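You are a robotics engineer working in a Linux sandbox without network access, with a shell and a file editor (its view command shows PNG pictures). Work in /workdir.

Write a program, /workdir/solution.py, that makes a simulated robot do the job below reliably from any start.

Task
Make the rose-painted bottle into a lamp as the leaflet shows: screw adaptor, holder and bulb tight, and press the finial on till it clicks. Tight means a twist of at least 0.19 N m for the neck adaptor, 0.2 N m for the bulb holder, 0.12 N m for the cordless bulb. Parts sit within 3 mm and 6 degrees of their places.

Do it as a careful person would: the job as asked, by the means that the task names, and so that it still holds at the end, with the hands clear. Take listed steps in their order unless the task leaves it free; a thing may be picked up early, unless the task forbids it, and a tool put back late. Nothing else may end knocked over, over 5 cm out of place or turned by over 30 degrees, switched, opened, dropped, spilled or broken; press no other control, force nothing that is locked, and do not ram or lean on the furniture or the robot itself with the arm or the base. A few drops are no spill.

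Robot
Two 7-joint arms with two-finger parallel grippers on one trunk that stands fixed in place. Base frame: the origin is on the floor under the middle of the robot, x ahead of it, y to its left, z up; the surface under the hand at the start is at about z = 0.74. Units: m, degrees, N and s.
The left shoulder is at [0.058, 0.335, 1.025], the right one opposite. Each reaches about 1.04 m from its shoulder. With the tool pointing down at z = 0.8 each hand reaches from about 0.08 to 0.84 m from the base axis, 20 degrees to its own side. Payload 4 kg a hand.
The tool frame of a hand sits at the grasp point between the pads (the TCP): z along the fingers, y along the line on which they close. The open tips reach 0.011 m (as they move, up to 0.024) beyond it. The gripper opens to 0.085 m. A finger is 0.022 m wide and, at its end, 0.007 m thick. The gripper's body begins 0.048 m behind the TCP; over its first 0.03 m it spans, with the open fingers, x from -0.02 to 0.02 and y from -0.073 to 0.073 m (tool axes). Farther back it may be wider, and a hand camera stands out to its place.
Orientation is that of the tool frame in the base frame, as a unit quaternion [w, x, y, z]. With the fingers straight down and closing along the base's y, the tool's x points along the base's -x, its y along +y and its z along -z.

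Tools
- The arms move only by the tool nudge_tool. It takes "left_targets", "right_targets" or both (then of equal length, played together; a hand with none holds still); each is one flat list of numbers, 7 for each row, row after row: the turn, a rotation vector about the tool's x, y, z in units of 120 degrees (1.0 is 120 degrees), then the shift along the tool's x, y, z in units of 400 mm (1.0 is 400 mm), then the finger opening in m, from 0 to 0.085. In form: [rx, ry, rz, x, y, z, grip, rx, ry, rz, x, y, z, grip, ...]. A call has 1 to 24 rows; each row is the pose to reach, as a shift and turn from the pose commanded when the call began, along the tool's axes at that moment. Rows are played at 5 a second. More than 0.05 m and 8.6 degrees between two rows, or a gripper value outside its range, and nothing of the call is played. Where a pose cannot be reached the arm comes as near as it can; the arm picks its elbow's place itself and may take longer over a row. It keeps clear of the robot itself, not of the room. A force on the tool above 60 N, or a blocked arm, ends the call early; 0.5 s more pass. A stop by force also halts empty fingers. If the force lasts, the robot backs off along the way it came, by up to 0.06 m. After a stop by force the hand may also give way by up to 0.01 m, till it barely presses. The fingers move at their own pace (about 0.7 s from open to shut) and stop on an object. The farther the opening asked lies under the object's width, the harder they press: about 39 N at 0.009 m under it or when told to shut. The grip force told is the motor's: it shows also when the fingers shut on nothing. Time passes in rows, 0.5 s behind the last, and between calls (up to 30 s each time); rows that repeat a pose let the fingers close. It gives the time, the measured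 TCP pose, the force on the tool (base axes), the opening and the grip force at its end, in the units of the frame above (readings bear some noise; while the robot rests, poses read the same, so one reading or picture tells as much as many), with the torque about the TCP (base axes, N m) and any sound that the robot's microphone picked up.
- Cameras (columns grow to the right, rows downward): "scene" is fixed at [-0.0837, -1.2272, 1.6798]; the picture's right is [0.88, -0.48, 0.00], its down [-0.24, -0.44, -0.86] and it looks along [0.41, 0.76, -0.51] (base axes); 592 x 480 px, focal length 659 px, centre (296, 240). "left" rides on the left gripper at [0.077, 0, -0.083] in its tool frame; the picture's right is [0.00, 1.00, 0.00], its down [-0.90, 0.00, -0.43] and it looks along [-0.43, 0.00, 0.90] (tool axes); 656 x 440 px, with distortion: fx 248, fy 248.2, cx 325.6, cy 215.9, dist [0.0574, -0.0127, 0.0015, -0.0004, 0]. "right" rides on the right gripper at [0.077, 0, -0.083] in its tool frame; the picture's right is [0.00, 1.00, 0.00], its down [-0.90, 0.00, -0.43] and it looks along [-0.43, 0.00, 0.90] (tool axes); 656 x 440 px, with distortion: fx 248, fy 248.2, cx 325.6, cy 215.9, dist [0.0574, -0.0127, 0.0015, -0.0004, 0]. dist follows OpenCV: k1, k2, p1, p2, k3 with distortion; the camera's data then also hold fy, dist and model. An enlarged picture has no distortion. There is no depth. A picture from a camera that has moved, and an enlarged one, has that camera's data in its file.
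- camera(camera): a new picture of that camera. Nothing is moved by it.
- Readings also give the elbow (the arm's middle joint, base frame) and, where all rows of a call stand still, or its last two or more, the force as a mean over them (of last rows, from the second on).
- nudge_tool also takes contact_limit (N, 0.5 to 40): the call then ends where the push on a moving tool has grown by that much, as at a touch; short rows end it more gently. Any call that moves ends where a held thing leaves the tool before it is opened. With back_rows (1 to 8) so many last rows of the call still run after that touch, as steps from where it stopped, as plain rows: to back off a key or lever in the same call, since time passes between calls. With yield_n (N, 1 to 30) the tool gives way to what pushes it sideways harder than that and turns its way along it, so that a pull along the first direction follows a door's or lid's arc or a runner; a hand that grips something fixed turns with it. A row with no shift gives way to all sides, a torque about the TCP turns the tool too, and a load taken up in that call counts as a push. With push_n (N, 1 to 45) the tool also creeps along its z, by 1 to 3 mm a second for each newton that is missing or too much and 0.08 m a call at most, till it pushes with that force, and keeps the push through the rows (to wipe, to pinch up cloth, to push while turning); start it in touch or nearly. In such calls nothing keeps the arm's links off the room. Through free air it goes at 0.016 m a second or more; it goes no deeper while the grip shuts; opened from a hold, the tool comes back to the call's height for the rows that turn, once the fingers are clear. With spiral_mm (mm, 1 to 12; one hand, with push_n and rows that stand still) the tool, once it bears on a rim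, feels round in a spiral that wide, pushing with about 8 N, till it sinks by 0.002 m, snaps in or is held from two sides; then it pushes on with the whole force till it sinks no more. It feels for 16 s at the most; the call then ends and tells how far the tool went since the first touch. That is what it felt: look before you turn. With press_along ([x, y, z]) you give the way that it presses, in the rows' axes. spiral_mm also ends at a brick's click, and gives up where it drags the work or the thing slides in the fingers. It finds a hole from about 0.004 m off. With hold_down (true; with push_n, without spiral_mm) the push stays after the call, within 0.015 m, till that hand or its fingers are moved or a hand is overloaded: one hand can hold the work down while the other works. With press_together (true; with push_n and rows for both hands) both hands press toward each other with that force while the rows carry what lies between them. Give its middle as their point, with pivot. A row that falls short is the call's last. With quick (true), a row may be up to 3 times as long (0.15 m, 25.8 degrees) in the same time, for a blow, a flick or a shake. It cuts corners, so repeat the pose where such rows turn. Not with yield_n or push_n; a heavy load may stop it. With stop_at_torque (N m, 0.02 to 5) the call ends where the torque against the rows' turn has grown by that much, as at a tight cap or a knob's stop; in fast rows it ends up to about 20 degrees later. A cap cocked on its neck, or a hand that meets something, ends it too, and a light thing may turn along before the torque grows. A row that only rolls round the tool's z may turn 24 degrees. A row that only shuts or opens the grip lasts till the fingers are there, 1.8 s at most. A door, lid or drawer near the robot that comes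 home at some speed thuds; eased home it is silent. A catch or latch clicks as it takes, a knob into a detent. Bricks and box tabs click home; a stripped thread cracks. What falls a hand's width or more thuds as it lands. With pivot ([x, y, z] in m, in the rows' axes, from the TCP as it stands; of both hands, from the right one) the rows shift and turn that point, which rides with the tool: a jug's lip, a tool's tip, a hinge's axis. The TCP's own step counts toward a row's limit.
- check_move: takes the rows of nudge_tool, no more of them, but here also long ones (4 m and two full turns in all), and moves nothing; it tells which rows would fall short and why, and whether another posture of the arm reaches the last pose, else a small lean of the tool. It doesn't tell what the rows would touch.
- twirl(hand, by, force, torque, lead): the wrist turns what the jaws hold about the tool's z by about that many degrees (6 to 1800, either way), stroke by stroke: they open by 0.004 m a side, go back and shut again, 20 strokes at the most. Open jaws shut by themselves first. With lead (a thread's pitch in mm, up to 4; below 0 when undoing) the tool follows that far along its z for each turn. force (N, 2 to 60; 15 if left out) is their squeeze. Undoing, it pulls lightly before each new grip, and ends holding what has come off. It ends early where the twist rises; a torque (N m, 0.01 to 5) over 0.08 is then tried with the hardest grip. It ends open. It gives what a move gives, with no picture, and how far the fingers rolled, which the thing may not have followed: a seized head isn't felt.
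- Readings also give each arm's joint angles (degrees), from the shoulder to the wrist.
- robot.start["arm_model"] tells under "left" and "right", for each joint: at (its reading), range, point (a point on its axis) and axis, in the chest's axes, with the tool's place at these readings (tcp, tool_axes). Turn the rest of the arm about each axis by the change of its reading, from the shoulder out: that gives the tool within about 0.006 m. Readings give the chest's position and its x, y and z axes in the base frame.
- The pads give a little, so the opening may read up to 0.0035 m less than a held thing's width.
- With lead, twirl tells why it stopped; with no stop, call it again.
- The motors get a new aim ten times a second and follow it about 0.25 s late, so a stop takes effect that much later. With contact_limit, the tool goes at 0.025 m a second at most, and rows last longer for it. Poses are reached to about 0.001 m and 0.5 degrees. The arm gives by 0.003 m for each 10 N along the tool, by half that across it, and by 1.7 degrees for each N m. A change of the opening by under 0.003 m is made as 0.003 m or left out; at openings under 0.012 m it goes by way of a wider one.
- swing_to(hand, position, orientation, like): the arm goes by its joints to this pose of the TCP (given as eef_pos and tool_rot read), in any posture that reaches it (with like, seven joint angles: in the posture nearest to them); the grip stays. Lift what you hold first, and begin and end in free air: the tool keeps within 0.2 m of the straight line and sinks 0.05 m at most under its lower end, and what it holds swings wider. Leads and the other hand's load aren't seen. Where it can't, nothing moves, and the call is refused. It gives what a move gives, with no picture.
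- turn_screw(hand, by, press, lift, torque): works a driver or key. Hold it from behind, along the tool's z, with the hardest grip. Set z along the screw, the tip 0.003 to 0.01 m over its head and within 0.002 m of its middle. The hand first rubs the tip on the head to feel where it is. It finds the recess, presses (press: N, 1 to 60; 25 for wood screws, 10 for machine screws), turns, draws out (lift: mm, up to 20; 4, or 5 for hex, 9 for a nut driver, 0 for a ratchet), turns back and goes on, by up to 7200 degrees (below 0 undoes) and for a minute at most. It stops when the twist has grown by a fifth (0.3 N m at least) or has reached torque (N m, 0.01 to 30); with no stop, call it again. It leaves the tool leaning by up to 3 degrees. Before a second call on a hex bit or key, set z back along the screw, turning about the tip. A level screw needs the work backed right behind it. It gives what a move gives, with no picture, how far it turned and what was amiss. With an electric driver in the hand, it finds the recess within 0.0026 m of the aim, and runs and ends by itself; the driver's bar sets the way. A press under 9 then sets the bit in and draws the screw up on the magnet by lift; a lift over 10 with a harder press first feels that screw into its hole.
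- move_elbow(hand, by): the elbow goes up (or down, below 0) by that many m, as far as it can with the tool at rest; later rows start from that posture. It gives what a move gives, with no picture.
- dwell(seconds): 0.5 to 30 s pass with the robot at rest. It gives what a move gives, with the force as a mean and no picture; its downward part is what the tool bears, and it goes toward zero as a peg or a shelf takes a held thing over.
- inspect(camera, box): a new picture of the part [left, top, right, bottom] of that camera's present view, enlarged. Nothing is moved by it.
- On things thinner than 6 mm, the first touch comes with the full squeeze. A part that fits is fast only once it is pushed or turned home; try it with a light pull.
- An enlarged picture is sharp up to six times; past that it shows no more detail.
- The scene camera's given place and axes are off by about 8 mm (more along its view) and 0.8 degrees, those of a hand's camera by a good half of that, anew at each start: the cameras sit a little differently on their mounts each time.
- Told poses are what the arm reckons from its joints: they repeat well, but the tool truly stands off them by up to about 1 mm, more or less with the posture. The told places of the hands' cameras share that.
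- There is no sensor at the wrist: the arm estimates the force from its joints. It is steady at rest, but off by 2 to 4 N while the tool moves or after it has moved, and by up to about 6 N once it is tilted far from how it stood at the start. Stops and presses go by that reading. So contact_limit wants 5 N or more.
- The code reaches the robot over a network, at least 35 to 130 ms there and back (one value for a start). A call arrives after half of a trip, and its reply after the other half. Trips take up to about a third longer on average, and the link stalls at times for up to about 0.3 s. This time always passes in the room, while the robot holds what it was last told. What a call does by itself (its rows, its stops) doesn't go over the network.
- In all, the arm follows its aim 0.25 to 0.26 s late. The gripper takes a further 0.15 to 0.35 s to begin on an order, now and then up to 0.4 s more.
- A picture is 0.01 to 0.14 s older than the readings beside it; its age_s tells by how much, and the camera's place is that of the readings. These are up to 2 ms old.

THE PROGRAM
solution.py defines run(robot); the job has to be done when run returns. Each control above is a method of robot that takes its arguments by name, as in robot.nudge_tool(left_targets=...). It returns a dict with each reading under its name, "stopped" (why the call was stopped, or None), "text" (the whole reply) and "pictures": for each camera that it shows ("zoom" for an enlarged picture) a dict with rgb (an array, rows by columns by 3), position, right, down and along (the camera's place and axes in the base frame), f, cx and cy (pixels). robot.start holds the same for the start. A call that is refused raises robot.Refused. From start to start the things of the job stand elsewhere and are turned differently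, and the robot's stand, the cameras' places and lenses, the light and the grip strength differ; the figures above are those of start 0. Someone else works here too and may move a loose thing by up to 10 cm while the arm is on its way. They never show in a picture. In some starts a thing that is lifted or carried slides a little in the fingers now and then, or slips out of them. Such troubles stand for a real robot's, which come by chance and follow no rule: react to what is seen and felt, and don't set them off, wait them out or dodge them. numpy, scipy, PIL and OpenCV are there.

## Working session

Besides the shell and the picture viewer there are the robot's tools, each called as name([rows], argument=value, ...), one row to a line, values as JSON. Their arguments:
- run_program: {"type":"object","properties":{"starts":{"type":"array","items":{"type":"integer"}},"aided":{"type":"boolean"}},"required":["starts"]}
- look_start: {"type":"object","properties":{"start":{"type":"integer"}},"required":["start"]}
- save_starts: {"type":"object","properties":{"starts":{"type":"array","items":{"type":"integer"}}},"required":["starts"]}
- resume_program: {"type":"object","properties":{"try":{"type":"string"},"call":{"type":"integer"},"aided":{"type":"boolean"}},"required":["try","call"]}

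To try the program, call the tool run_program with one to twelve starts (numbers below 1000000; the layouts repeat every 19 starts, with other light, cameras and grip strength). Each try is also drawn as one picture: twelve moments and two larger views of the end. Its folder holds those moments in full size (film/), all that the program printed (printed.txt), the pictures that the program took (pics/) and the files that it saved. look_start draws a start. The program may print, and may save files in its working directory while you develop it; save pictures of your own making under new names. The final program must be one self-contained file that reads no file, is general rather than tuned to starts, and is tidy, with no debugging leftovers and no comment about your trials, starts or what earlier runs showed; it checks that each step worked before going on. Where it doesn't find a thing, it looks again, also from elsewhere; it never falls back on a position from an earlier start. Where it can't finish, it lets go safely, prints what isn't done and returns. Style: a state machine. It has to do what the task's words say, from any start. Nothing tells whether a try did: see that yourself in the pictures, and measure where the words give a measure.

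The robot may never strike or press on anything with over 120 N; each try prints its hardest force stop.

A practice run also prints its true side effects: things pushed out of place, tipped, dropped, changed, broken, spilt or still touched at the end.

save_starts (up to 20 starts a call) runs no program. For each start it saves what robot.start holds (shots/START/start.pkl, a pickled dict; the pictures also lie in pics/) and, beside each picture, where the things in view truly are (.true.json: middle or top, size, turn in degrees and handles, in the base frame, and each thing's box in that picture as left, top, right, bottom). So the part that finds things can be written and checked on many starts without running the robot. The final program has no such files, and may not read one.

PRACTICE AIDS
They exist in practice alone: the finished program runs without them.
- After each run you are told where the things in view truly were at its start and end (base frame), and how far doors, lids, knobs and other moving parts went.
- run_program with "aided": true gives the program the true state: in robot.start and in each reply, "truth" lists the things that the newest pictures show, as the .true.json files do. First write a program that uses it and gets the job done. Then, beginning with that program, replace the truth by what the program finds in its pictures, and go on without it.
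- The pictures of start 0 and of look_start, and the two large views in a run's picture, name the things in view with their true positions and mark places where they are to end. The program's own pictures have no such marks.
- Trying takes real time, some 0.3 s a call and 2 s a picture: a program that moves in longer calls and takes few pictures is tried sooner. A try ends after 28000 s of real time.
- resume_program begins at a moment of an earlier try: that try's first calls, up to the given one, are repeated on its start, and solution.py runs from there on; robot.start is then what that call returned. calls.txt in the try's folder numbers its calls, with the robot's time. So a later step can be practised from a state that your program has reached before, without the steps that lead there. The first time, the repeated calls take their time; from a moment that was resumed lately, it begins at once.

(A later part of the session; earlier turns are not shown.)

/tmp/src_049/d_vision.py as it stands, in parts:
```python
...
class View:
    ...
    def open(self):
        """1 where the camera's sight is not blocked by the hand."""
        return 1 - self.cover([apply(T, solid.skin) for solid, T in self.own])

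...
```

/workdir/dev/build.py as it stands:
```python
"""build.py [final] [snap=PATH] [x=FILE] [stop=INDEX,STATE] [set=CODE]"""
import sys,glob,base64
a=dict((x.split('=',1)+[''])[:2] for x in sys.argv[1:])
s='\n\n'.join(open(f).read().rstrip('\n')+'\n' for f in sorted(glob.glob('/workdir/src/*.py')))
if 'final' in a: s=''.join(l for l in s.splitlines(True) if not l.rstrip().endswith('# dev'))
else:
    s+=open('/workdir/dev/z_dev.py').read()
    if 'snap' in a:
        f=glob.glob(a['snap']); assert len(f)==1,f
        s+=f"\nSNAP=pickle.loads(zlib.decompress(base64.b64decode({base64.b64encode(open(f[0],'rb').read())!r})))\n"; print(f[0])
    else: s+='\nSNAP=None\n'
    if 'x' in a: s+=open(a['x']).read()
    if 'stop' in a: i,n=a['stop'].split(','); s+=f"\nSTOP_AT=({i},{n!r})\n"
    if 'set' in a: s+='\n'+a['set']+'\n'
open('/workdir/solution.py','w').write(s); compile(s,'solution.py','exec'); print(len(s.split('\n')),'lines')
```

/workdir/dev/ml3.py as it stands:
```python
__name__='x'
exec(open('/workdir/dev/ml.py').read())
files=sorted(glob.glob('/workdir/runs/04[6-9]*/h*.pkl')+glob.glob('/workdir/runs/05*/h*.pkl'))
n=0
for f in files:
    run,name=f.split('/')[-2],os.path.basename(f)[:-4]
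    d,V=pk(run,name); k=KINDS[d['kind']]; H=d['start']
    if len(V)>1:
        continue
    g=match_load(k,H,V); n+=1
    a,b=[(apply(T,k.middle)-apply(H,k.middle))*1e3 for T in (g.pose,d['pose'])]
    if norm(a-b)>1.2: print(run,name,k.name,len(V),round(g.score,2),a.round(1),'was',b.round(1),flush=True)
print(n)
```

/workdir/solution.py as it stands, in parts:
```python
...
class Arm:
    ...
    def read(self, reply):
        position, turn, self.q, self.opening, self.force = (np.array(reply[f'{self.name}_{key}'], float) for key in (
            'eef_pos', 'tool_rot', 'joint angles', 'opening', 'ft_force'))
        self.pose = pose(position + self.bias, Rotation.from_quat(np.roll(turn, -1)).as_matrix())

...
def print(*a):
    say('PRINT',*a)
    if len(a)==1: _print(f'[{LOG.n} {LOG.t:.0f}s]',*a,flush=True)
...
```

```bash
cd /workdir && sed -e 's/if len(V)>1:/if len(V)==1:/' -e "s#glob.glob('/workdir/runs/04\[6-9\]\*/h\*.pkl')+##" dev/ml3.py > dev/ml4.py && time python dev/ml4.py; python dev/build.py final && awk 'length>140' solution.py | wc -l && python -m pyflakes solution.py 2>&1 | head; sed -n 1,140p solution.py
```

```text
053_start217 h0338 shade base 2 0.28 [-0.3 -0.2 -0.2] was [ -0.7   0.1 -10.3]
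053_start217 h0352 shade base 2 0.29 [-0.3 -0.2  0.1] was [ 5.9 -0.2 -5.4]
053_start217 h0365 shade base 2 0.27 [-0.1 -0.2 -0.2] was [-2.3  0.5 -9.1]
053_start217 h0379 shade base 2 0.27 [-0.1 -0.2 -0.3] was [ -1.    0.  -10.2]
42
2027 lines
0
python3.13: No module named pyflakes
"""Builds the bottle lamp of the leaflet with two arms.

A state machine runs the leaflet's steps in order. Every part is found by fitting its model to the
edges in pictures from the hand cameras; every step is checked, and done again where it failed.
Poses are 4 x 4 matrices in the base frame; lengths are in metres, outlines of parts in millimetres.
"""
import collections
import contextlib
import functools
import itertools

import cv2
import numpy as np
from scipy import ndimage
from scipy.sparse.csgraph import dijkstra
from scipy.spatial.distance import cdist
from scipy.spatial.transform import Rotation

MM = 0.001
X, Y, UP = np.eye(3)
DOWN = np.diag([-1.0, 1.0, -1.0])


# ---------------------------------------------------------------- geometry

def norm(v):
    return np.linalg.norm(v, axis=-1)


def unit(v):
    v = np.asarray(v, float)
    return v / np.maximum(norm(v), 1e-12)[..., None]


def rot(axis, degrees):
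    return Rotation.from_rotvec(np.radians(degrees) * unit(axis)).as_matrix()


def rotvec(R):
    return Rotation.from_matrix(R).as_rotvec(degrees=True)


def turns(k, a):
    """Rotations about coordinate axis k by the angles a (radians, any shape)."""
    i, j = (k + 1) % 3, (k + 2) % 3
    R = np.zeros(np.shape(a) + (3, 3))
    R[..., k, k] = 1
    R[..., i, i] = R[..., j, j] = np.cos(a)
    R[..., j, i] = np.sin(a)
    R[..., i, j] = -np.sin(a)
    return R


def angle(a, b):
    return np.degrees(np.arccos(np.clip((unit(a) * unit(b)).sum(-1), -1, 1)))


def align(a, b):
    """The shortest rotation that takes direction a to direction b."""
    axis = np.cross(a, b)
    return rot(axis if norm(axis) > 1e-9 else np.cross(a, [0.6, 0.8, 0.01]), angle(a, b))


def heading(degrees):
    return np.array([np.cos(np.radians(degrees)), np.sin(np.radians(degrees)), 0.0])


def bearing(v):
    return np.degrees(np.arctan2(v[1], v[0]))


def flat(v):
    return np.asarray(v) * [1.0, 1.0, 0.0]


def pose(p=(0, 0, 0), R=np.eye(3)):
    T = np.eye(4)
    T[:3, :3], T[:3, 3] = R, p
    return T


def inv(T):
    return pose(-T[:3, :3].T @ T[:3, 3], T[:3, :3].T)


def apply(T, points):
    """Points moved by a pose, or by each pose of a stack."""
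    origin = T[:3, 3] if T.ndim == 2 else T[..., None, :3, 3]
    return np.asarray(points) @ np.swapaxes(T[..., :3, :3], -1, -2) + origin


def shifted(T, by):
    """Poses after a shift in the base frame; stacks of either broadcast."""
    T = T + np.zeros(np.shape(by)[:-1] + (1, 1))
    T[..., :3, 3] += by
    return T


def turned(T, R, about):
    """Pose T after the rotation R about a point."""
    return pose(about + R @ (T[:3, 3] - about), R @ T[:3, :3])


def along(z):
    return pose((0, 0, z))


def levelled(T):
    """Pose T, spun about its own z till its y is level."""
    y = np.cross(UP, T[:3, 2])
    return T if norm(y) < 0.02 else pose(T[:3, 3], np.c_[np.cross(unit(y), T[:3, 2]), unit(y), T[:3, 2]])


def between(A, B, share):
    w = rotvec(A[:3, :3].T @ B[:3, :3])
    return pose(A[:3, 3] + share * (B[:3, 3] - A[:3, 3]), A[:3, :3] @ rot(w, share * norm(w)))


def ramp(value, low, high):
    return np.clip((value - low) / (high - low), 0, 1)


def grid(reach, step):
    """Shifts (n, 3) within the reach along each axis, a step apart."""
    axes = [np.arange(-np.floor(r / s), np.floor(r / s) + 1) * s for r, s in zip(np.broadcast_to(reach, 3), np.broadcast_to(step, 3))]
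    return np.stack(np.meshgrid(*axes), -1).reshape(-1, 3)


def apart(A, B):
    """Distance (m) and angle (degrees) between two poses."""
    return norm(A[:3, 3] - B[:3, 3]), norm(rotvec(A[:3, :3].T @ B[:3, :3]))


# ---------------------------------------------------------------- solids

class Box:
    """A box between two corners (mm)."""

    def __init__(self, low, high):
        self.low, self.high = np.minimum(low, high) * MM, np.maximum(low, high) * MM
real	0m40.290s
user	0m40.025s
sys	0m0.267s
```

```bash
cd /workdir && python - <<'EOF'
import ast,re,collections
s=open('solution.py').read(); t=ast.parse(s)
names=[n.name for n in ast.walk(t) if isinstance(n,(ast.FunctionDef,ast.ClassDef))]
names+=[x.id for n in t.body if isinstance(n,ast.Assign) for tg in n.targets for x in ast.walk(tg) if isinstance(x,ast.Name)]
names+=[a.asname or a.name for n in t.body if isinstance(n,(ast.Import,ast.ImportFrom)) for a in n.names]
print([n for n in set(names) if len(re.findall(r'\b'+n+r'\b',s))<2])
print(re.findall(r'.*(?:print\(|open\(|truth|# dev).*',s))
import solution
EOF
cp solution.py /tmp/final_054.py; rm -rf /tmp/src_054; cp -r src /tmp/src_054
```

```text
[]
['def footprint(kind, tilt, yaw):', '    answers = np.array([cv2.filter2D(shown, -1, footprint(kind, tilt, yaw), borderType=cv2.BORDER_CONSTANT) for yaw in yaws])', "                print(f'step {self.index + 1}: {trouble}')", "        print('Not done:', ', '.join(step.kind.name for step in STEPS[self.index:]))"]
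```

run_program(starts=[300,301,302,303,304,305,306,307,308,309,310,311], aided=false)

```text
start 300: the program ran to its end; ended at 1766 s after 993 calls; force stops 0; side effects: lamp finial is still touched; picture: runs/054_start300/film.png
truly, at the start (base frame, m): lamp foot middle [0.267, 0.068, 0.763], turned -61.0 degrees; lamp bottle middle [0.508, 0.192, 0.824], turned 137.0 degrees; brass dish middle [0.251, -0.097, 0.753], turned 28.0 degrees; wooden bead middle [0.277, 0.425, 0.755], turned 6.0 degrees; wooden bead middle [0.294, -0.254, 0.755], turned -31.0 degrees; wooden bead middle [0.229, 0.371, 0.752], turned -71.0 degrees; shade base middle [0.394, 0.256, 0.758], turned 26.0 degrees; shade panel middle [0.331, -0.215, 0.796], turned -90.0 degrees; shade panel middle [0.367, -0.215, 0.796], turned -90.0 degrees; shade panel middle [0.403, -0.215, 0.796], turned -90.0 degrees; shade panel middle [0.439, -0.215, 0.796], turned -90.0 degrees; shade roof middle [0.361, 0.404, 0.769], turned 10.0 degrees; neck adaptor middle [0.508, -0.022, 0.762], turned 59.0 degrees; bulb holder middle [0.508, 0.038, 0.766], turned 83.0 degrees; cordless bulb middle [0.44, -0.023, 0.762], turned -22.0 degrees; finial middle [0.402, 0.163, 0.759], turned -180.0 degrees
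truly, at the end (base frame, m): lamp foot middle [0.267, 0.07, 0.763], turned -61.0 degrees; lamp bottle middle [0.266, 0.07, 0.836], turned 74.0 degrees; brass dish middle [0.266, 0.071, 0.92], turned 88.0 degrees; wooden bead middle [0.266, 0.071, 0.931], turned 19.0 degrees; shade base middle [0.266, 0.07, 0.972], turned -1.0 degrees; shade panel middle [0.302, 0.069, 1.011], turned -91.0 degrees; shade panel middle [0.266, 0.106, 1.011], turned 179.0 degrees; shade panel middle [0.228, 0.072, 1.011], turned -91.0 degrees; shade panel middle [0.264, 0.035, 1.011], turned -1.0 degrees; shade roof middle [0.261, 0.076, 1.073], turned 9.0 degrees; neck adaptor middle [0.266, 0.07, 0.938], turned 66.0 degrees; bulb holder middle [0.266, 0.07, 0.984], turned -45.0 degrees; cordless bulb middle [0.266, 0.07, 1.014], turned 17.0 degrees; finial middle [0.331, -0.342, 1.081], turned -14.0 degrees; tea towel middle [0.316, -0.431, 0.759], its own corners [[0.317, -0.382, 0.741], [0.395, -0.527, 0.742], [0.359, -0.51, 0.772], [0.211, -0.324, 0.741]], 24% lying open; pink t-shirt middle [0.589, -0.431, 0.772], its own corners (two of the hem, then the upper outer ends) [[0.501, -0.439, 0.742], [0.574, -0.426, 0.741], [0.634, -0.529, 0.741], [0.53, -0.355, 0.741]], the middle of its top edge [0.676, -0.454, 0.742], 21% lying open
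step 1: it does not go home
step 8: the bulb holder is not where it was
step 15: the roof is not where it was
step 15: the roof is not where it was
step 15: the roof is not where it was
step 15: the roof is not where it was
step 15: the roof is not where it was
step 15: the roof is not where it was
step 15: the roof is not where it was
step 15: the roof is not where it was
Not done: finial

start 301: the program ran to its end; ended at 1486 s after 867 calls; force stops 0; side effects: none; picture: runs/054_start301/film.png
truly, at the start (base frame, m): lamp foot middle [0.412, 0.032, 0.763], turned -36.0 degrees; lamp bottle middle [0.614, 0.118, 0.824], turned 33.0 degrees; brass dish middle [0.639, -0.286, 0.752], turned 16.0 degrees; wooden bead middle [0.323, 0.36, 0.75], turned 130.0 degrees; wooden bead middle [0.383, -0.26, 0.755], turned 163.0 degrees; wooden bead middle [0.38, 0.35, 0.755], turned 71.0 degrees; shade base middle [0.473, 0.235, 0.758], turned -90.0 degrees; shade panel middle [0.431, -0.265, 0.796], turned -90.0 degrees; shade panel middle [0.467, -0.265, 0.796], turned -90.0 degrees; shade panel middle [0.503, -0.265, 0.796], turned -90.0 degrees; shade panel middle [0.539, -0.265, 0.796], turned -90.0 degrees; shade roof middle [0.515, 0.35, 0.769], turned -90.0 degrees; neck adaptor middle [0.638, -0.027, 0.758], turned -12.0 degrees; bulb holder middle [0.588, -0.101, 0.766], turned -4.0 degrees; cordless bulb middle [0.675, -0.168, 0.761], turned -123.0 degrees; finial middle [0.477, 0.144, 0.759], turned -37.0 degrees
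truly, at the end (base frame, m): lamp foot middle [0.411, 0.032, 0.763], turned -36.0 degrees; lamp bottle middle [0.412, 0.032, 0.836], turned -15.0 degrees; brass dish middle [0.412, 0.031, 0.92], turned 88.0 degrees; wooden bead middle [0.412, 0.032, 0.957], turned 93.0 degrees; wooden bead middle [0.412, 0.031, 0.931], turned 79.0 degrees; shade base middle [0.412, 0.032, 0.972], turned -80.0 degrees; shade panel middle [0.405, 0.067, 1.011], turned 10.0 degrees; shade panel middle [0.376, 0.025, 1.011], turned -80.0 degrees; shade panel middle [0.419, -0.005, 1.011], turned 10.0 degrees; shade roof middle [0.412, 0.03, 1.069], turned -80.0 degrees; neck adaptor middle [0.412, 0.032, 0.938], turned 79.0 degrees; bulb holder middle [0.412, 0.032, 0.984], turned -14.0 degrees; cordless bulb middle [0.412, 0.032, 1.014], turned -74.0 degrees; finial middle [0.412, 0.03, 1.094], turned 93.0 degrees; tea towel middle [0.416, -0.481, 0.759], its own corners [[0.417, -0.432, 0.741], [0.495, -0.577, 0.742], [0.459, -0.56, 0.772], [0.311, -0.374, 0.741]], 24% lying open
step 2: it slipped out of the hand
step 2: it slipped out of the hand

start 302: the program ran to its end; ended at 349 s after 205 calls; force stops 0; side effects: lamp bead0 is still touched; picture: runs/054_start302/film.png
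truly, at the start (base frame, m): lamp foot middle [0.435, -0.055, 0.763], turned -90.0 degrees; lamp bottle middle [0.578, 0.121, 0.824], turned -25.0 degrees; brass dish middle [0.581, -0.251, 0.753], turned 130.0 degrees; wooden bead middle [0.339, 0.014, 0.755], turned 63.0 degrees; wooden bead middle [0.525, -0.364, 0.755], turned -54.0 degrees; wooden bead middle [0.342, 0.28, 0.755], turned -130.0 degrees; shade base middle [0.44, 0.146, 0.758], turned -5.0 degrees; shade panel middle [0.381, -0.365, 0.796], turned -90.0 degrees; shade panel middle [0.417, -0.365, 0.796], turned -90.0 degrees; shade panel middle [0.453, -0.365, 0.796], turned -90.0 degrees; shade panel middle [0.489, -0.365, 0.796], turned -90.0 degrees; shade roof middle [0.465, 0.25, 0.769], turned -90.0 degrees; neck adaptor middle [0.576, -0.148, 0.756], turned -63.0 degrees; bulb holder middle [0.308, -0.118, 0.766], turned 30.0 degrees; cordless bulb middle [0.47, -0.156, 0.762], turned 90.0 degrees; finial middle [0.295, 0.132, 0.759], turned 90.0 degrees
truly, at the end (base frame, m): lamp foot middle [0.435, -0.055, 0.763], turned -90.0 degrees; lamp bottle middle [0.435, -0.054, 0.836], turned -68.0 degrees; brass dish middle [0.435, -0.054, 0.92], turned 143.0 degrees; wooden bead middle [0.329, -0.341, 1.089], turned -97.0 degrees; wooden bead middle [0.525, -0.364, 0.755], turned -54.0 degrees; wooden bead middle [0.342, 0.28, 0.755], turned -130.0 degrees; shade base middle [0.44, 0.146, 0.758], turned -5.0 degrees; shade panel middle [0.381, -0.365, 0.796], turned -90.0 degrees; shade panel middle [0.417, -0.365, 0.796], turned -90.0 degrees; shade panel middle [0.453, -0.365, 0.796], turned -90.0 degrees; shade panel middle [0.489, -0.365, 0.796], turned -90.0 degrees; shade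 roof middle [0.465, 0.25, 0.769], turned -90.0 degrees; neck adaptor middle [0.435, -0.054, 0.938], turned 18.0 degrees; bulb holder middle [0.308, -0.118, 0.766], turned 30.0 degrees; cordless bulb middle [0.47, -0.156, 0.762], turned 90.0 degrees; finial middle [0.295, 0.132, 0.759], turned 90.0 degrees
step 4: it slid in the hand
step 4: no way to set it down
step 4: no way to set it down
step 4: no way to set it down
step 4: no way to set it down
step 4: no way to set it down
step 4: no way to set it down
step 4: no way to set it down
step 4: no way to set it down
Not done: black bead, white bead, black bead, shade base, bulb holder, bulb, panel, panel, panel, panel, roof, finial

start 303: the program ran to its end; ended at 1371 s after 766 calls; force stops 0; side effects: none; picture: runs/054_start303/film.png
truly, at the start (base frame, m): lamp foot middle [0.391, 0.04, 0.763], turned 150.0 degrees; lamp bottle middle [0.625, 0.116, 0.824], turned -49.0 degrees; brass dish middle [0.46, -0.08, 0.753], turned -27.0 degrees; wooden bead middle [0.542, 0.145, 0.755], turned -54.0 degrees; wooden bead middle [0.594, -0.033, 0.755], turned 3.0 degrees; wooden bead middle [0.44, 0.381, 0.755], turned -157.0 degrees; shade base middle [0.445, 0.214, 0.758], turned -123.0 degrees; shade panel middle [0.431, -0.265, 0.796], turned -90.0 degrees; shade panel middle [0.467, -0.265, 0.796], turned -90.0 degrees; shade panel middle [0.503, -0.265, 0.796], turned -90.0 degrees; shade panel middle [0.539, -0.265, 0.796], turned -90.0 degrees; shade roof middle [0.515, 0.35, 0.769], turned -90.0 degrees; neck adaptor middle [0.6, -0.302, 0.756], turned -20.0 degrees; bulb holder middle [0.541, -0.176, 0.766], turned -28.0 degrees; cordless bulb middle [0.543, -0.04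, 0.762], turned 118.0 degrees; finial middle [0.338, 0.374, 0.759], turned -57.0 degrees
truly, at the end (base frame, m): lamp foot middle [0.391, 0.041, 0.763], turned 150.0 degrees; lamp bottle middle [0.391, 0.042, 0.836], turned -33.0 degrees; brass dish middle [0.39, 0.042, 0.92], turned 41.0 degrees; wooden bead middle [0.39, 0.042, 0.957], turned -70.0 degrees; wooden bead middle [0.391, 0.042, 0.944], turned -35.0 degrees; wooden bead middle [0.391, 0.041, 0.931], turned -139.0 degrees; shade base middle [0.39, 0.042, 0.972], turned -152.0 degrees; shade panel middle [0.373, 0.074, 1.011], turned 28.0 degrees; shade panel middle [0.356, 0.025, 1.011], turned -62.0 degrees; shade panel middle [0.406, 0.011, 1.011], turned 28.0 degrees; shade roof middle [0.389, 0.042, 1.069], turned -62.0 degrees; neck adaptor middle [0.391, 0.042, 0.938], turned -31.0 degrees; bulb holder middle [0.391, 0.042, 0.984], turned -101.0 degrees; cordless bulb middle [0.391, 0.042, 1.014], turned 55.0 degrees; finial middle [0.389, 0.042, 1.094], turned 95.0 degrees; tea towel middle [0.416, -0.481, 0.759], its own corners [[0.417, -0.432, 0.741], [0.495, -0.577, 0.742], [0.459, -0.56, 0.772], [0.311, -0.374, 0.741]], 24% lying open

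start 304: the program ran to its end; ended at 1402 s after 798 calls; force stops 0; side effects: none; picture: runs/054_start304/film.png
truly, at the start (base frame, m): lamp foot middle [0.585, 0.045, 0.763], turned -90.0 degrees; lamp bottle middle [0.716, 0.084, 0.824], turned 62.0 degrees; brass dish middle [0.45, -0.186, 0.753], turned 21.0 degrees; wooden bead middle [0.451, 0.053, 0.755], turned 43.0 degrees; wooden bead middle [0.67, -0.251, 0.755], turned -93.0 degrees; wooden bead middle [0.428, 0.355, 0.751], turned -107.0 degrees; shade base middle [0.573, 0.235, 0.758], turned -90.0 degrees; shade panel middle [0.531, -0.265, 0.796], turned -90.0 degrees; shade panel middle [0.567, -0.265, 0.796], turned -90.0 degrees; shade panel middle [0.603, -0.265, 0.796], turned -90.0 degrees; shade panel middle [0.639, -0.265, 0.796], turned -90.0 degrees; shade roof middle [0.615, 0.35, 0.769], turned -90.0 degrees; neck adaptor middle [0.455, -0.079, 0.756], turned -92.0 degrees; bulb holder middle [0.727, -0.157, 0.766], turned 51.0 degrees; cordless bulb middle [0.543, -0.157, 0.762], turned -142.0 degrees; finial middle [0.425, 0.3, 0.754], turned 179.0 degrees
truly, at the end (base frame, m): lamp foot middle [0.585, 0.045, 0.763], turned -90.0 degrees; lamp bottle middle [0.584, 0.045, 0.836], turned 30.0 degrees; brass dish middle [0.584, 0.045, 0.92], turned 65.0 degrees; wooden bead middle [0.584, 0.046, 0.931], turned 73.0 degrees; wooden bead middle [0.584, 0.045, 0.944], turned -171.0 degrees; wooden bead middle [0.584, 0.045, 0.957], turned -175.0 degrees; shade base middle [0.583, 0.046, 0.972], turned -62.0 degrees; shade panel middle [0.566, 0.078, 1.011], turned -152.0 degrees; shade panel middle [0.551, 0.029, 1.011], turned -62.0 degrees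; shade panel middle [0.6, 0.014, 1.011], turned -152.0 degrees; shade roof middle [0.582, 0.046, 1.069], turned -62.0 degrees; neck adaptor middle [0.584, 0.045, 0.938], turned -105.0 degrees; bulb holder middle [0.584, 0.045, 0.984], turned 84.0 degrees; cordless bulb middle [0.584, 0.045, 1.015], turned -99.0 degrees; finial middle [0.582, 0.046, 1.094], turned 110.0 degrees; tea towel middle [0.516, -0.481, 0.759], its own corners [[0.517, -0.432, 0.741], [0.595, -0.577, 0.742], [0.559, -0.56, 0.772], [0.411, -0.374, 0.741]], 24% lying open

start 305: the program ran to its end; ended at 1354 s after 793 calls; force stops 0; side effects: none; picture: runs/054_start305/film.png
truly, at the start (base frame, m): lamp foot middle [0.436, -0.058, 0.763], turned 81.0 degrees; lamp bottle middle [0.615, 0.251, 0.824], turned -33.0 degrees; brass dish middle [0.591, -0.343, 0.753], turned -116.0 degrees; wooden bead middle [0.356, 0.17, 0.755], turned -144.0 degrees; wooden bead middle [0.539, -0.268, 0.755], turned 15.0 degrees; wooden bead middle [0.319, -0.043, 0.747], turned 47.0 degrees; shade base middle [0.549, 0.138, 0.758], turned 109.0 degrees; shade panel middle [0.431, -0.365, 0.796], turned -90.0 degrees; shade panel middle [0.467, -0.365, 0.796], turned -90.0 degrees; shade panel middle [0.503, -0.365, 0.796], turned -90.0 degrees; shade panel middle [0.539, -0.365, 0.796], turned -90.0 degrees; shade roof middle [0.422, 0.282, 0.769], turned 36.0 degrees; neck adaptor middle [0.352, -0.268, 0.756], turned -101.0 degrees; bulb holder middle [0.587, -0.118, 0.766], turned 81.0 degrees; cordless bulb middle [0.52, -0.501, 0.753], turned 68.0 degrees; finial middle [0.458, 0.043, 0.759], turned 135.0 degrees
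truly, at the end (base frame, m): lamp foot middle [0.436, -0.058, 0.763], turned 81.0 degrees; lamp bottle middle [0.435, -0.058, 0.836], turned -77.0 degrees; brass dish middle [0.435, -0.059, 0.92], turned -39.0 degrees; wooden bead middle [0.435, -0.059, 0.957], turned -159.0 degrees; wooden bead middle [0.435, -0.058, 0.944], turned 13.0 degrees; wooden bead middle [0.435, -0.059, 0.931], turned 16.0 degrees; shade base middle [0.434, -0.059, 0.972], turned 104.0 degrees; shade panel middle [0.47, -0.05, 1.011], turned -76.0 degrees; shade panel middle [0.426, -0.024, 1.011], turned 14.0 degrees; shade panel middle [0.399, -0.067, 1.011], turned -76.0 degrees; shade panel middle [0.442, -0.094, 1.011], turned 14.0 degrees; shade roof middle [0.435, -0.059, 1.069], turned 104.0 degrees; neck adaptor middle [0.435, -0.058, 0.938], turned 116.0 degrees; bulb holder middle [0.435, -0.058, 0.984], turned 85.0 degrees; cordless bulb middle [0.435, -0.059, 1.015], turned -124.0 degrees; finial middle [0.435, -0.059, 1.094], turned 94.0 degrees
step 4: the black bead is not where it was

start 306: the program ran to its end; ended at 1423 s after 781 calls; force stops 0; side effects: none; picture: runs/054_start306/film.png
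truly, at the start (base frame, m): lamp foot middle [0.375, 0.054, 0.763], turned 88.0 degrees; lamp bottle middle [0.61, 0.288, 0.824], turned -154.0 degrees; brass dish middle [0.578, -0.082, 0.753], turned 12.0 degrees; wooden bead middle [0.348, 0.242, 0.755], turned 16.0 degrees; wooden bead middle [0.485, -0.003, 0.755], turned 118.0 degrees; wooden bead middle [0.426, 0.419, 0.755], turned 133.0 degrees; shade base middle [0.343, 0.429, 0.758], turned 83.0 degrees; shade panel middle [0.431, -0.215, 0.796], turned -90.0 degrees; shade panel middle [0.467, -0.215, 0.796], turned -90.0 degrees; shade panel middle [0.503, -0.215, 0.796], turned -90.0 degrees; shade panel middle [0.539, -0.215, 0.796], turned -90.0 degrees; shade roof middle [0.445, 0.231, 0.769], turned 103.0 degrees; neck adaptor middle [0.614, -0.17, 0.76], turned 32.0 degrees; bulb holder middle [0.387, -0.207, 0.766], turned -96.0 degrees; cordless bulb middle [0.382, -0.145, 0.762], turned 18.0 degrees; finial middle [0.323, 0.166, 0.75], turned 110.0 degrees
truly, at the end (base frame, m): lamp foot middle [0.375, 0.054, 0.763], turned 89.0 degrees; lamp bottle middle [0.375, 0.055, 0.836], turned 151.0 degrees; brass dish middle [0.375, 0.055, 0.92], turned 46.0 degrees; wooden bead middle [0.374, 0.055, 0.931], turned 26.0 degrees; wooden bead middle [0.375, 0.054, 0.944], turned 107.0 degrees; wooden bead middle [0.375, 0.054, 0.957], turned 152.0 degrees; shade base middle [0.375, 0.054, 0.972], turned 74.0 degrees; shade panel middle [0.385, 0.088, 1.011], turned -16.0 degrees; shade panel middle [0.339, 0.064, 1.011], turned -106.0 degrees; shade panel middle [0.365, 0.018, 1.011], turned -16.0 degrees; shade roof middle [0.375, 0.054, 1.069], turned 74.0 degrees; neck adaptor middle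 [0.375, 0.055, 0.938], turned 98.0 degrees; bulb holder middle [0.375, 0.055, 0.984], turned -108.0 degrees; cordless bulb middle [0.375, 0.055, 1.015], turned 52.0 degrees; finial middle [0.375, 0.054, 1.094], turned -73.0 degrees; tea towel middle [0.416, -0.431, 0.759], its own corners [[0.417, -0.382, 0.741], [0.495, -0.527, 0.742], [0.459, -0.51, 0.772], [0.311, -0.324, 0.741]], 24% lying open
step 9: it slid in the hand

start 307: the program ran to its end; ended at 1485 s after 857 calls; force stops 0; side effects: none; picture: runs/054_start307/film.png
truly, at the start (base frame, m): lamp foot middle [0.485, 0.045, 0.763], turned -90.0 degrees; lamp bottle middle [0.6, 0.084, 0.824], turned -68.0 degrees; brass dish middle [0.552, -0.101, 0.753], turned 144.0 degrees; wooden bead middle [0.316, 0.098, 0.747], turned 80.0 degrees; wooden bead middle [0.363, -0.004, 0.755], turned -31.0 degrees; wooden bead middle [0.402, 0.104, 0.755], turned 178.0 degrees; shade base middle [0.54, 0.197, 0.758], turned -78.0 degrees; shade panel middle [0.431, -0.265, 0.796], turned -90.0 degrees; shade panel middle [0.467, -0.265, 0.796], turned -90.0 degrees; shade panel middle [0.503, -0.265, 0.796], turned -90.0 degrees; shade panel middle [0.539, -0.265, 0.796], turned -90.0 degrees; shade roof middle [0.515, 0.35, 0.769], turned -90.0 degrees; neck adaptor middle [0.346, -0.227, 0.762], turned -173.0 degrees; bulb holder middle [0.574, -0.025, 0.766], turned 177.0 degrees; cordless bulb middle [0.602, -0.285, 0.762], turned -146.0 degrees; finial middle [0.385, 0.299, 0.759], turned 67.0 degrees
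truly, at the end (base frame, m): lamp foot middle [0.485, 0.045, 0.763], turned -90.0 degrees; lamp bottle middle [0.486, 0.044, 0.836], turned -81.0 degrees; brass dish middle [0.486, 0.044, 0.92], turned 144.0 degrees; wooden bead middle [0.486, 0.044, 0.944], turned -79.0 degrees; wooden bead middle [0.486, 0.044, 0.957], turned -128.0 degrees; shade base middle [0.487, 0.045, 0.972], turned -104.0 degrees; shade panel middle [0.45, 0.055, 1.011], turned 76.0 degrees; shade panel middle [0.478, 0.008, 1.011], turned -14.0 degrees; shade roof middle [0.486, 0.046, 1.069], turned -104.0 degrees; neck adaptor middle [0.486, 0.044, 0.938], turned 73.0 degrees; bulb holder middle [0.486, 0.044, 0.984], turned -163.0 degrees; cordless bulb middle [0.486, 0.044, 1.015], turned -177.0 degrees; finial middle [0.486, 0.046, 1.094], turned -50.0 degrees; tea towel middle [0.416, -0.481, 0.759], its own corners [[0.417, -0.431, 0.741], [0.495, -0.577, 0.742], [0.46, -0.56, 0.772], [0.311, -0.374, 0.741]], 24% lying open
step 6: the grasp missed
step 6: the black bead is not where it was
step 15: the finial is not where it was

start 308: the program ran to its end; ended at 1372 s after 808 calls; force stops 0; side effects: none; picture: runs/054_start308/film.png
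truly, at the start (base frame, m): lamp foot middle [0.528, 0.041, 0.763], turned -32.0 degrees; lamp bottle middle [0.615, 0.199, 0.824], turned 74.0 degrees; brass dish middle [0.628, -0.279, 0.753], turned -4.0 degrees; wooden bead middle [0.332, 0.247, 0.752], turned -51.0 degrees; wooden bead middle [0.645, -0.012, 0.752], turned 158.0 degrees; wooden bead middle [0.353, 0.304, 0.755], turned 68.0 degrees; shade base middle [0.354, 0.14, 0.758], turned 149.0 degrees; shade panel middle [0.435, -0.265, 0.796], turned -90.0 degrees; shade panel middle [0.471, -0.265, 0.796], turned -90.0 degrees; shade panel middle [0.507, -0.265, 0.796], turned -90.0 degrees; shade panel middle [0.543, -0.265, 0.796], turned -90.0 degrees; shade roof middle [0.519, 0.35, 0.769], turned -90.0 degrees; neck adaptor middle [0.425, -0.167, 0.762], turned 159.0 degrees; bulb holder middle [0.573, -0.132, 0.766], turned 32.0 degrees; cordless bulb middle [0.356, -0.2, 0.762], turned -71.0 degrees; finial middle [0.383, 0.382, 0.759], turned 64.0 degrees
truly, at the end (base frame, m): lamp foot middle [0.528, 0.04, 0.763], turned -32.0 degrees; lamp bottle middle [0.528, 0.04, 0.836], turned 62.0 degrees; brass dish middle [0.529, 0.04, 0.92], turned 52.0 degrees; wooden bead middle [0.527, 0.04, 0.957], turned -103.0 degrees; wooden bead middle [0.528, 0.041, 0.944], turned 173.0 degrees; wooden bead middle [0.528, 0.04, 0.931], turned 54.0 degrees; shade base middle [0.527, 0.041, 0.972], turned 75.0 degrees; shade panel middle [0.563, 0.031, 1.011], turned -105.0 degrees; shade panel middle [0.537, 0.077, 1.011], turned 165.0 degrees; shade panel middle [0.491, 0.05, 1.011], turned 75.0 degrees; shade panel middle [0.518, 0.006, 1.011], turned 165.0 degrees; shade roof middle [0.527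, 0.041, 1.069], turned -106.0 degrees; neck adaptor middle [0.528, 0.04, 0.938], turned 76.0 degrees; bulb holder middle [0.528, 0.04, 0.984], turned -8.0 degrees; cordless bulb middle [0.528, 0.04, 1.015], turned -96.0 degrees; finial middle [0.527, 0.041, 1.094], turned 84.0 degrees
step 9: it slid in the hand
step 12: it slid in the hand

start 309: the program ran to its end; ended at 1364 s after 776 calls; force stops 0; side effects: none; picture: runs/054_start309/film.png
truly, at the start (base frame, m): lamp foot middle [0.331, 0.035, 0.763], turned -41.0 degrees; lamp bottle middle [0.535, 0.202, 0.824], turned -81.0 degrees; brass dish middle [0.575, -0.075, 0.752], turned 87.0 degrees; wooden bead middle [0.373, 0.292, 0.755], turned 5.0 degrees; wooden bead middle [0.559, -0.195, 0.755], turned -70.0 degrees; wooden bead middle [0.323, 0.369, 0.755], turned 116.0 degrees; shade base middle [0.421, 0.206, 0.758], turned 75.0 degrees; shade panel middle [0.362, -0.27, 0.796], turned -91.0 degrees; shade panel middle [0.398, -0.271, 0.796], turned -91.0 degrees; shade panel middle [0.434, -0.271, 0.796], turned -91.0 degrees; shade panel middle [0.47, -0.272, 0.796], turned -91.0 degrees; shade roof middle [0.458, 0.343, 0.769], turned -91.0 degrees; neck adaptor middle [0.511, -0.152, 0.762], turned -86.0 degrees; bulb holder middle [0.475, -0.05, 0.766], turned -29.0 degrees; cordless bulb middle [0.526, -0.315, 0.76], turned -124.0 degrees; finial middle [0.483, 0.084, 0.759], turned -93.0 degrees
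truly, at the end (base frame, m): lamp foot middle [0.331, 0.035, 0.763], turned -40.0 degrees; lamp bottle middle [0.331, 0.034, 0.836], turned -136.0 degrees; brass dish middle [0.332, 0.035, 0.92], turned -124.0 degrees; wooden bead middle [0.331, 0.035, 0.957], turned -34.0 degrees; wooden bead middle [0.331, 0.035, 0.931], turned 121.0 degrees; shade base middle [0.331, 0.035, 0.972], turned 103.0 degrees; shade panel middle [0.323, 0.071, 1.011], turned -167.0 degrees; shade panel middle [0.294, 0.026, 1.011], turned -77.0 degrees; shade panel middle [0.339, -0.002, 1.011], turned 13.0 degrees; shade roof middle [0.332, 0.035, 1.069], turned -77.0 degrees; neck adaptor middle [0.331, 0.034, 0.938], turned -63.0 degrees; bulb holder middle [0.331, 0.034, 0.984], turned -40.0 degrees; cordless bulb middle [0.331, 0.034, 1.014], turned -80.0 degrees; finial middle [0.332, 0.035, 1.094], turned 82.0 degrees; tea towel middle [0.366, -0.481, 0.759], its own corners [[0.367, -0.432, 0.741], [0.445, -0.577, 0.742], [0.409, -0.56, 0.772], [0.261, -0.374, 0.741]], 24% lying open

start 310: the program ran to its end; ended at 1519 s after 860 calls; force stops 0; side effects: none; picture: runs/054_start310/film.png
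truly, at the start (base frame, m): lamp foot middle [0.385, 0.045, 0.763], turned -90.0 degrees; lamp bottle middle [0.52, 0.057, 0.824], turned -40.0 degrees; brass dish middle [0.466, -0.18, 0.753], turned 120.0 degrees; wooden bead middle [0.223, 0.17, 0.749], turned -67.0 degrees; wooden bead middle [0.387, -0.133, 0.755], turned -173.0 degrees; wooden bead middle [0.448, 0.375, 0.755], turned -161.0 degrees; shade base middle [0.26, 0.081, 0.758], turned -78.0 degrees; shade panel middle [0.331, -0.265, 0.796], turned -90.0 degrees; shade panel middle [0.367, -0.265, 0.796], turned -90.0 degrees; shade panel middle [0.403, -0.265, 0.796], turned -90.0 degrees; shade panel middle [0.439, -0.265, 0.796], turned -90.0 degrees; shade roof middle [0.38, 0.283, 0.769], turned 150.0 degrees; neck adaptor middle [0.542, -0.063, 0.758], turned 44.0 degrees; bulb holder middle [0.27, -0.213, 0.766], turned -55.0 degrees; cordless bulb middle [0.31, -0.117, 0.762], turned 58.0 degrees; finial middle [0.397, 0.175, 0.759], turned 72.0 degrees
truly, at the end (base frame, m): lamp foot middle [0.385, 0.046, 0.763], turned -90.0 degrees; lamp bottle middle [0.384, 0.046, 0.836], turned -55.0 degrees; brass dish middle [0.384, 0.046, 0.92], turned 104.0 degrees; wooden bead middle [0.384, 0.046, 0.957], turned -174.0 degrees; wooden bead middle [0.384, 0.046, 0.944], turned 173.0 degrees; wooden bead middle [0.384, 0.046, 0.931], turned -142.0 degrees; shade base middle [0.384, 0.046, 0.972], turned -76.0 degrees; shade panel middle [0.419, 0.055, 1.011], turned -76.0 degrees; shade panel middle [0.376, 0.081, 1.011], turned -166.0 degrees; shade panel middle [0.35, 0.038, 1.011], turned -76.0 degrees; shade panel middle [0.392, 0.01, 1.011], turned 14.0 degrees; shade roof middle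 [0.384, 0.046, 1.069], turned 104.0 degrees; neck adaptor middle [0.384, 0.046, 0.938], turned 103.0 degrees; bulb holder middle [0.384, 0.046, 0.984], turned -61.0 degrees; cordless bulb middle [0.384, 0.046, 1.014], turned 47.0 degrees; finial middle [0.384, 0.046, 1.094], turned 95.0 degrees
step 5: the grasp missed
step 5: the white bead is not where it was
step 9: the bulb is not where it was
step 11: it slid in the hand

start 311: the program ran to its end; ended at 1390 s after 804 calls; force stops 0; side effects: none; picture: runs/054_start311/film.png
truly, at the start (base frame, m): lamp foot middle [0.384, 0.044, 0.763], turned -90.0 degrees; lamp bottle middle [0.52, 0.076, 0.824], turned -46.0 degrees; brass dish middle [0.532, -0.187, 0.753], turned -52.0 degrees; wooden bead middle [0.286, 0.118, 0.755], turned -42.0 degrees; wooden bead middle [0.396, -0.083, 0.755], turned 139.0 degrees; wooden bead middle [0.28, 0.187, 0.755], turned -170.0 degrees; shade base middle [0.245, 0.342, 0.758], turned 59.0 degrees; shade panel middle [0.332, -0.267, 0.796], turned -90.0 degrees; shade panel middle [0.368, -0.266, 0.796], turned -90.0 degrees; shade panel middle [0.404, -0.266, 0.796], turned -90.0 degrees; shade panel middle [0.44, -0.266, 0.796], turned -90.0 degrees; shade roof middle [0.412, 0.349, 0.769], turned -90.0 degrees; neck adaptor middle [0.549, -0.267, 0.752], turned -6.0 degrees; bulb holder middle [0.28, -0.26, 0.766], turned 62.0 degrees; cordless bulb middle [0.44, -0.133, 0.762], turned 46.0 degrees; finial middle [0.437, 0.271, 0.759], turned -133.0 degrees
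truly, at the end (base frame, m): lamp foot middle [0.383, 0.043, 0.763], turned -89.0 degrees; lamp bottle middle [0.383, 0.043, 0.836], turned -56.0 degrees; brass dish middle [0.383, 0.043, 0.92], turned -40.0 degrees; wooden bead middle [0.383, 0.043, 0.931], turned -57.0 degrees; wooden bead middle [0.383, 0.043, 0.944], turned 155.0 degrees; shade base middle [0.383, 0.042, 0.972], turned 12.0 degrees; shade panel middle [0.419, 0.049, 1.011], turned -78.0 degrees; shade panel middle [0.375, 0.079, 1.011], turned -168.0 degrees; shade panel middle [0.348, 0.035, 1.011], turned -78.0 degrees; shade panel middle [0.39, 0.007, 1.011], turned 12.0 degrees; shade roof middle [0.383, 0.043, 1.069], turned -78.0 degrees; neck adaptor middle [0.383, 0.043, 0.938], turned 63.0 degrees; bulb holder middle [0.383, 0.043, 0.984], turned 105.0 degrees; cordless bulb middle [0.383, 0.043, 1.014], turned -75.0 degrees; finial middle [0.383, 0.043, 1.094], turned 71.0 degrees; tea towel middle [0.316, -0.481, 0.759], its own corners [[0.317, -0.432, 0.741], [0.395, -0.577, 0.742], [0.359, -0.56, 0.772], [0.211, -0.374, 0.741]], 24% lying open
```

```bash
cd /workdir && cat runs/054_start302/printed.txt && tail -45 runs/054_start302/calls.txt | cut -c1-170 && cat dev/pics.py && cat src/g_world.py && sed -n 50,141p src/i_plan.py
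```

```text
step 4: it slid in the hand
step 4: no way to set it down
step 4: no way to set it down
step 4: no way to set it down
step 4: no way to set it down
step 4: no way to set it down
step 4: no way to set it down
step 4: no way to set it down
step 4: no way to set it down
Not done: black bead, white bead, black bead, shade base, bulb holder, bulb, panel, panel, panel, panel, roof, finial
161 293.9 s dwell
162 294.0 s inspect
163 295.5 s nudge_tool
164 296.2 s nudge_tool
165 297.0 s nudge_tool
166 297.7 s nudge_tool
167 298.4 s nudge_tool
168 300.6 s nudge_tool
169 303.6 s nudge_tool
170 305.5 s nudge_tool
171 307.1 s nudge_tool
172 308.3 s nudge_tool
173 309.4 s nudge_tool
174 310.5 s dwell
175 310.5 s inspect
176 312.1 s nudge_tool
177 314.3 s swing_to
178 316.4 s swing_to
179 317.4 s dwell
180 317.5 s inspect
181 318.8 s swing_to
182 319.9 s swing_to
183 320.9 s dwell
184 321.0 s inspect
185 322.2 s nudge_tool
186 323.5 s nudge_tool
187 325.7 s nudge_tool
188 326.4 s nudge_tool
189 327.8 s nudge_tool
190 329.3 s nudge_tool
191 330.3 s dwell
192 330.4 s inspect
193 332.3 s swing_to
194 334.7 s swing_to
195 335.7 s dwell
196 335.8 s inspect
197 336.9 s nudge_tool
198 338.0 s dwell
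199 338.0 s inspect
200 339.2 s nudge_tool
201 340.2 s dwell
202 340.2 s inspect
203 344.4 s swing_to
204 347.5 s swing_to
205 349.4 s nudge_tool
"""pics.py RUN FROMCALL TOCALL : contact sheet of the program's own pictures"""
import sys,glob,cv2,numpy as np,json
run,a,b=sys.argv[1],int(sys.argv[2]),int(sys.argv[3])
calls=[l.split() for l in open(f'runs/{run}/calls.txt') if 'inspect' in l]
pics=sorted(glob.glob(f'runs/{run}/pics/*_zoom.png'))
ims=[]
for c,p in zip(calls,pics):
    if a<=int(c[0])<=b:
        im=cv2.imread(p); s=min(400/im.shape[1],300/im.shape[0]); im=cv2.resize(im,None,fx=s,fy=s,interpolation=cv2.INTER_AREA)
        t=np.zeros((300,400,3),np.uint8); t[:im.shape[0],:im.shape[1]]=im
        j=json.load(open(p[:-3]+'json')); print(c[0],c[1],p.split('/')[-1],np.round(j['position'],3),np.round(j['along'],2))
        cv2.putText(t,f'{c[0]} {c[1]}s',(4,18),0,0.6,(0,255,255),2); ims.append(t)
while len(ims)%3: ims.append(ims[0]*0)
cv2.imwrite('view/a.png',np.vstack([np.hstack(ims[i:i+3]) for i in range(0,len(ims),3)]))
# ---------------------------------------------------------------- what is known of the table

class Part:
    """One part of the kit: its pose (None while unknown or in a hand), whether it has its place in the lamp,
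    and where to look for it first."""

    def __init__(self, kind):
        self.kind, self.pose, self.mounted, self.hint = kind, None, False, None

    @property
    def middle(self):
        return apply(self.pose, self.kind.middle)


class World:
    """The board, the parts, and the heights of all other things on the table, which are called clutter."""
    CORNER, CELLS, STEP, TALLEST = np.array([0.0, -0.9, TABLE]), (120, 180, 45), 0.01, 0.27

    def __init__(self, kinds):
        self.parts, self.board, self.field, self.sounds = [Part(kind) for kind in kinds], None, -1, ''
        self.map_clutter([])

    def body(self, without=(), near=None):
        """The solids of board and parts, or of those parts that are near a point."""
        found = [] if self.board is None else placed(BOARD, self.board)
        for part in self.parts:
            if part.pose is not None and part not in without and (near is None or norm(part.middle - near) < 0.17):
                found += part.kind.at(part.pose)
        return found

    @property
    def front(self):
        """How far ahead of the robot the board begins."""
        return 0.2 if self.board is None else self.board[0, 3] + BOARD[0].low[0]

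    def ground(self, points):
        on_board = (np.abs(apply(inv(self.board), points)[..., :2]) < BOARD[0].high[:2]).all(-1)
        return np.where(on_board, BOARD_TOP, TABLE)

    def room(self, points, without=()):
        """Distance of points from the table and all known things."""
        return np.minimum(clearance(self.body(without), points), points[..., 2] - TABLE)

    def clutter(self, points):
        """Distance of points from the clutter, below 0 inside it."""
        cells = np.moveaxis((points - self.CORNER) / self.STEP, -1, 0)
        return ndimage.map_coordinates(self.field, cells, order=1, mode='nearest')

    def map_clutter(self, views):
        """What has not been seen through, down to the bare table or a known part, is clutter, and so is all behind it."""
        points = self.CORNER + np.moveaxis(np.indices(self.CELLS), 0, -1) * self.STEP
        solid = (self.field < 0) & (points[..., 0] > self.front) & (points[..., 2] < TABLE + self.TALLEST)
        for view in views:
            known = view.cover([apply(part.pose, part.kind.skin) for part in self.parts if part.pose is not None])
            bare = cv2.morphologyEx((view.tones['table'] > 127).astype(np.float32), cv2.MORPH_OPEN, np.ones((7, 7)))
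            bare = cv2.morphologyEx(np.maximum(bare, cv2.dilate(known, np.ones((9, 9)))), cv2.MORPH_CLOSE, np.ones((37, 37)))
            pixels, seen = view.sees(points[solid])
            solid[solid] = seen * sample(bare, pixels) < 0.5
        solid = np.logical_and.accumulate(solid, 2)
        solid = np.logical_or.accumulate(ndimage.binary_opening(solid, np.ones((3, 3, 1))), 0)
        self.field = (ndimage.distance_transform_edt(~solid) - ndimage.distance_transform_edt(solid)) * self.STEP

    def free_spots(self, near, count=3):
        """Places on the board with the most room round them, not far from a point."""
        spots = apply(self.board, grid((0.1, 0.28, 0), 0.02))
        room = np.minimum(clearance(self.body()[1:], spots + 0.015 * UP, 0.2), self.clutter(spots))
        return spots[np.argsort(0.08 * norm(flat(spots - near)) - np.minimum(room, 0.09) - 0.1 * room)[:count]]

    def settle(self):
        """Sets the lamp back on the board, so that errors of height do not add up."""
        foot = self.parts[-1]
        if foot.mounted:
            self.relocate(foot, pose(flat(foot.middle) + BOARD_TOP * UP))

    def relocate(self, part, T):
        """Takes over a measured pose. The lamp moves as a whole and stays upright."""
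        if not part.mounted:
            part.pose = T if part.kind.sides else levelled(T)
            return
        spin = bearing((T @ inv(part.pose))[:3, 0]) if part.kind.sides else 0
        change = shifted(turned(np.eye(4), rot(UP, spin), part.middle), apply(T, part.kind.middle) - part.middle)
        for other in self.parts:
            if other.mounted:
                other.pose = change @ other.pose
def hand_cost(world, tools, grip, without=()):
    """The cost of coming to each tool pose with the open hand and closing it there: 0 with ample room, infinite with none."""
    wide, shut = hand_balls(grip.opening), hand_balls(grip.width)[:PAD_BALLS]
    balls = np.concatenate([shut, wide] + [wide[PAD_BALLS - 8:] - (0, 0, back, 0) for back in (0.02, 0.04)])
    behind = np.maximum(tip(grip.width) - np.r_[shut[:, 2], wide[:, 2], np.tile(wide[PAD_BALLS - 8:, 2], 2)], 0)
    cost = np.full(len(tools), np.inf)
    able = (world.room(apply(tools, shut[:, :3]), without) - shut[:, 3]).min(-1, initial=1) > 0.6 * MM
    centres = apply(tools[able], balls[:, :3])
    tight = (np.minimum(world.room(centres, without), clearance(TRUNK, centres)) - balls[:, 3] - 0.02 * behind).min(-1, initial=1)
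    ample = ((world.room(centres + 5 * MM * UP, without) - balls[:, 3]) / (5 * MM + 0.1 * behind)).min(-1, initial=1)
    clutter = (world.clutter(centres) - balls[:, 3]).min(-1, initial=1)
    cost[able] = np.where(tight > 0.5 * MM, 4 * (1 - ample) ** 2 + 40 * np.maximum(0.01 - clutter, 0), np.inf)
    return cost


def place_costs(arm, grip, tools, rise, shy=False, haste=0.0, without=()):
    """For tool poses at which a part sits in its place: the posture at the given height over it, and the cost."""
    cost = hand_cost(arm.world, tools, grip, without) + 0.3 * (angle(tools[:, :3, 2], -UP) / 45) ** 2 + 1.5 * np.maximum(-tools[:, 2, 0], 0)
    q, able = np.zeros((len(tools), 7)), np.isfinite(cost)
    if able.any():
        paths = np.stack([shifted(tools[able], (rise + 0.01) * UP), tools[able], tools[able] @ along(-STAND_OFF)], 1)
        q[able], effort = arm.postures(paths, shy, haste)
        cost[able] += effort
        if shy:
            balls = hand_balls(grip.opening)
            room = (clearance(arm.other.body(), apply(paths, balls[:, :3]), 0.13) - balls[:, 3]).min((-1, -2))
            cost[able] += np.where(room > 0.02, 4 * ramp(-room, -0.06, -0.02), np.inf)
    return q, cost


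Way = collections.namedtuple('Way', 'cost arm grip tool q')


def best_way(arms, part, seats, rise, haste=0.3, avoid=()):
    """The best arm and grasp (tool pose in the part's frame) to take a part and bring it to one of its seats."""
    world, best = arms[0].world, Way(np.inf, *[None] * 4)
    gap = world.room(apply(part.pose, part.kind.skin), [part]).min()
    rested = shifted(part.pose, -np.clip(gap, -3 * MM, 3 * MM) * UP * (gap > -0.015))
    for grip in (grip for grip in GRIPS if grip.kind is part.kind):
        tools, costs, tilts = grip.choices
        picks = rested @ tools
        lean = angle(picks[..., :3, 2], -UP)
        cost = np.where(lean < 62, costs + 0.6 * (lean / 45) ** 2, np.inf)
        for failed in avoid:
            cost += 2 * (angle(picks[..., :3, 0], failed[:3, 0]) < 25)
        able = np.isfinite(cost)
        cost[able] += hand_cost(world, picks[able], grip, [part])
        able = np.isfinite(cost).any(0)
        some = seats[::1 + len(seats) // 8, None] @ tools[0, able]
        cost[:, able] += 0.5 * hand_cost(world, some.reshape(-1, 4, 4), grip, [part]).reshape(some.shape[:2]).min(0)
        groups = [np.flatnonzero(tilts == tilt) for tilt in set(tilts)]
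        short = [(yaw, group[cost[yaw, group].argmin()]) for yaw in range(len(tools)) for group in groups]
        short = sorted((k for k in short if np.isfinite(cost[k])), key=lambda k: cost[k])[:120]
        for arm in arms if short else ():
            at = np.array([picks[k] for k in short])
            q, effort = arm.postures(np.stack([at @ along(-STAND_OFF), at, shifted(at, LIFT * UP)], 1), False, haste)
            placing = {}
            for n in np.argsort(effort + [cost[k] for k in short]):
                k = short[n]
                if effort[n] + cost[k] < best.cost:
                    if k[1] not in placing:
                        placing[k[1]] = place_costs(arm, grip, seats @ tools[0, k[1]], rise)[1].min()
                    if effort[n] + cost[k] + placing[k[1]] < best.cost:
                        best = Way(effort[n] + cost[k] + placing[k[1]], arm, grip, tools[k], q[n])
    return best


def vantages(arm, base, like, points, others):
    """Two tool poses near the base pose that show the points well and from different sides, the nearer one last."""
    shifts = grid((0.06, 0.06, 0.03), 0.03) + 0.03 * UP
    tools = shifted(base, shifts)

    def room(poses):
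        q = arm.chain.inverse(poses, *arm.chain.manner(like))[0]
        return np.concatenate([arm.hand_room(poses), arm.arm_room(*arm.chain.forward(q))], -1)

    def clear(poses):
        return (room(poses) > np.minimum(room(base) - MM, 0.015)).all(-1)

    local = apply(np.linalg.inv(tools), points)
    sight = apply(inv(arm.mount), local)
    seen = (np.abs(sight[..., :2]) < sight[..., 2:] * (1.0, 0.75)).all(-1)
    seen &= ~hidden(arm.own(), local.reshape(-1, 3), arm.mount[:3, 3]).reshape(seen.shape)
    eyes = (tools @ arm.mount)[:, :3, 3]
    worth = np.array([(mask & ~hidden(others, points, eye)).mean() for mask, eye in zip(seen, eyes)])
    able = arm.reaches(tools, like) & clear(tools) & clear(shifted(base, shifts / 2)) | (norm(shifts) == 0)
    worth = worth / max(worth.max(), 0.1) + arm.random.uniform(0, 0.05, len(worth))
    last = np.where(able, worth - 4 * norm(shifts), -9).argmax()
    able &= clear(shifted(base, (shifts + shifts[last]) / 2))
    parallax = angle(eyes - points.mean(0), eyes[last] - points.mean(0))
    first = np.where(able, worth * (0.4 + 0.6 * ramp(parallax, 0, 25)) - 1.5 * norm(shifts), -9).argmax()
    return tools[[first, last]]
```

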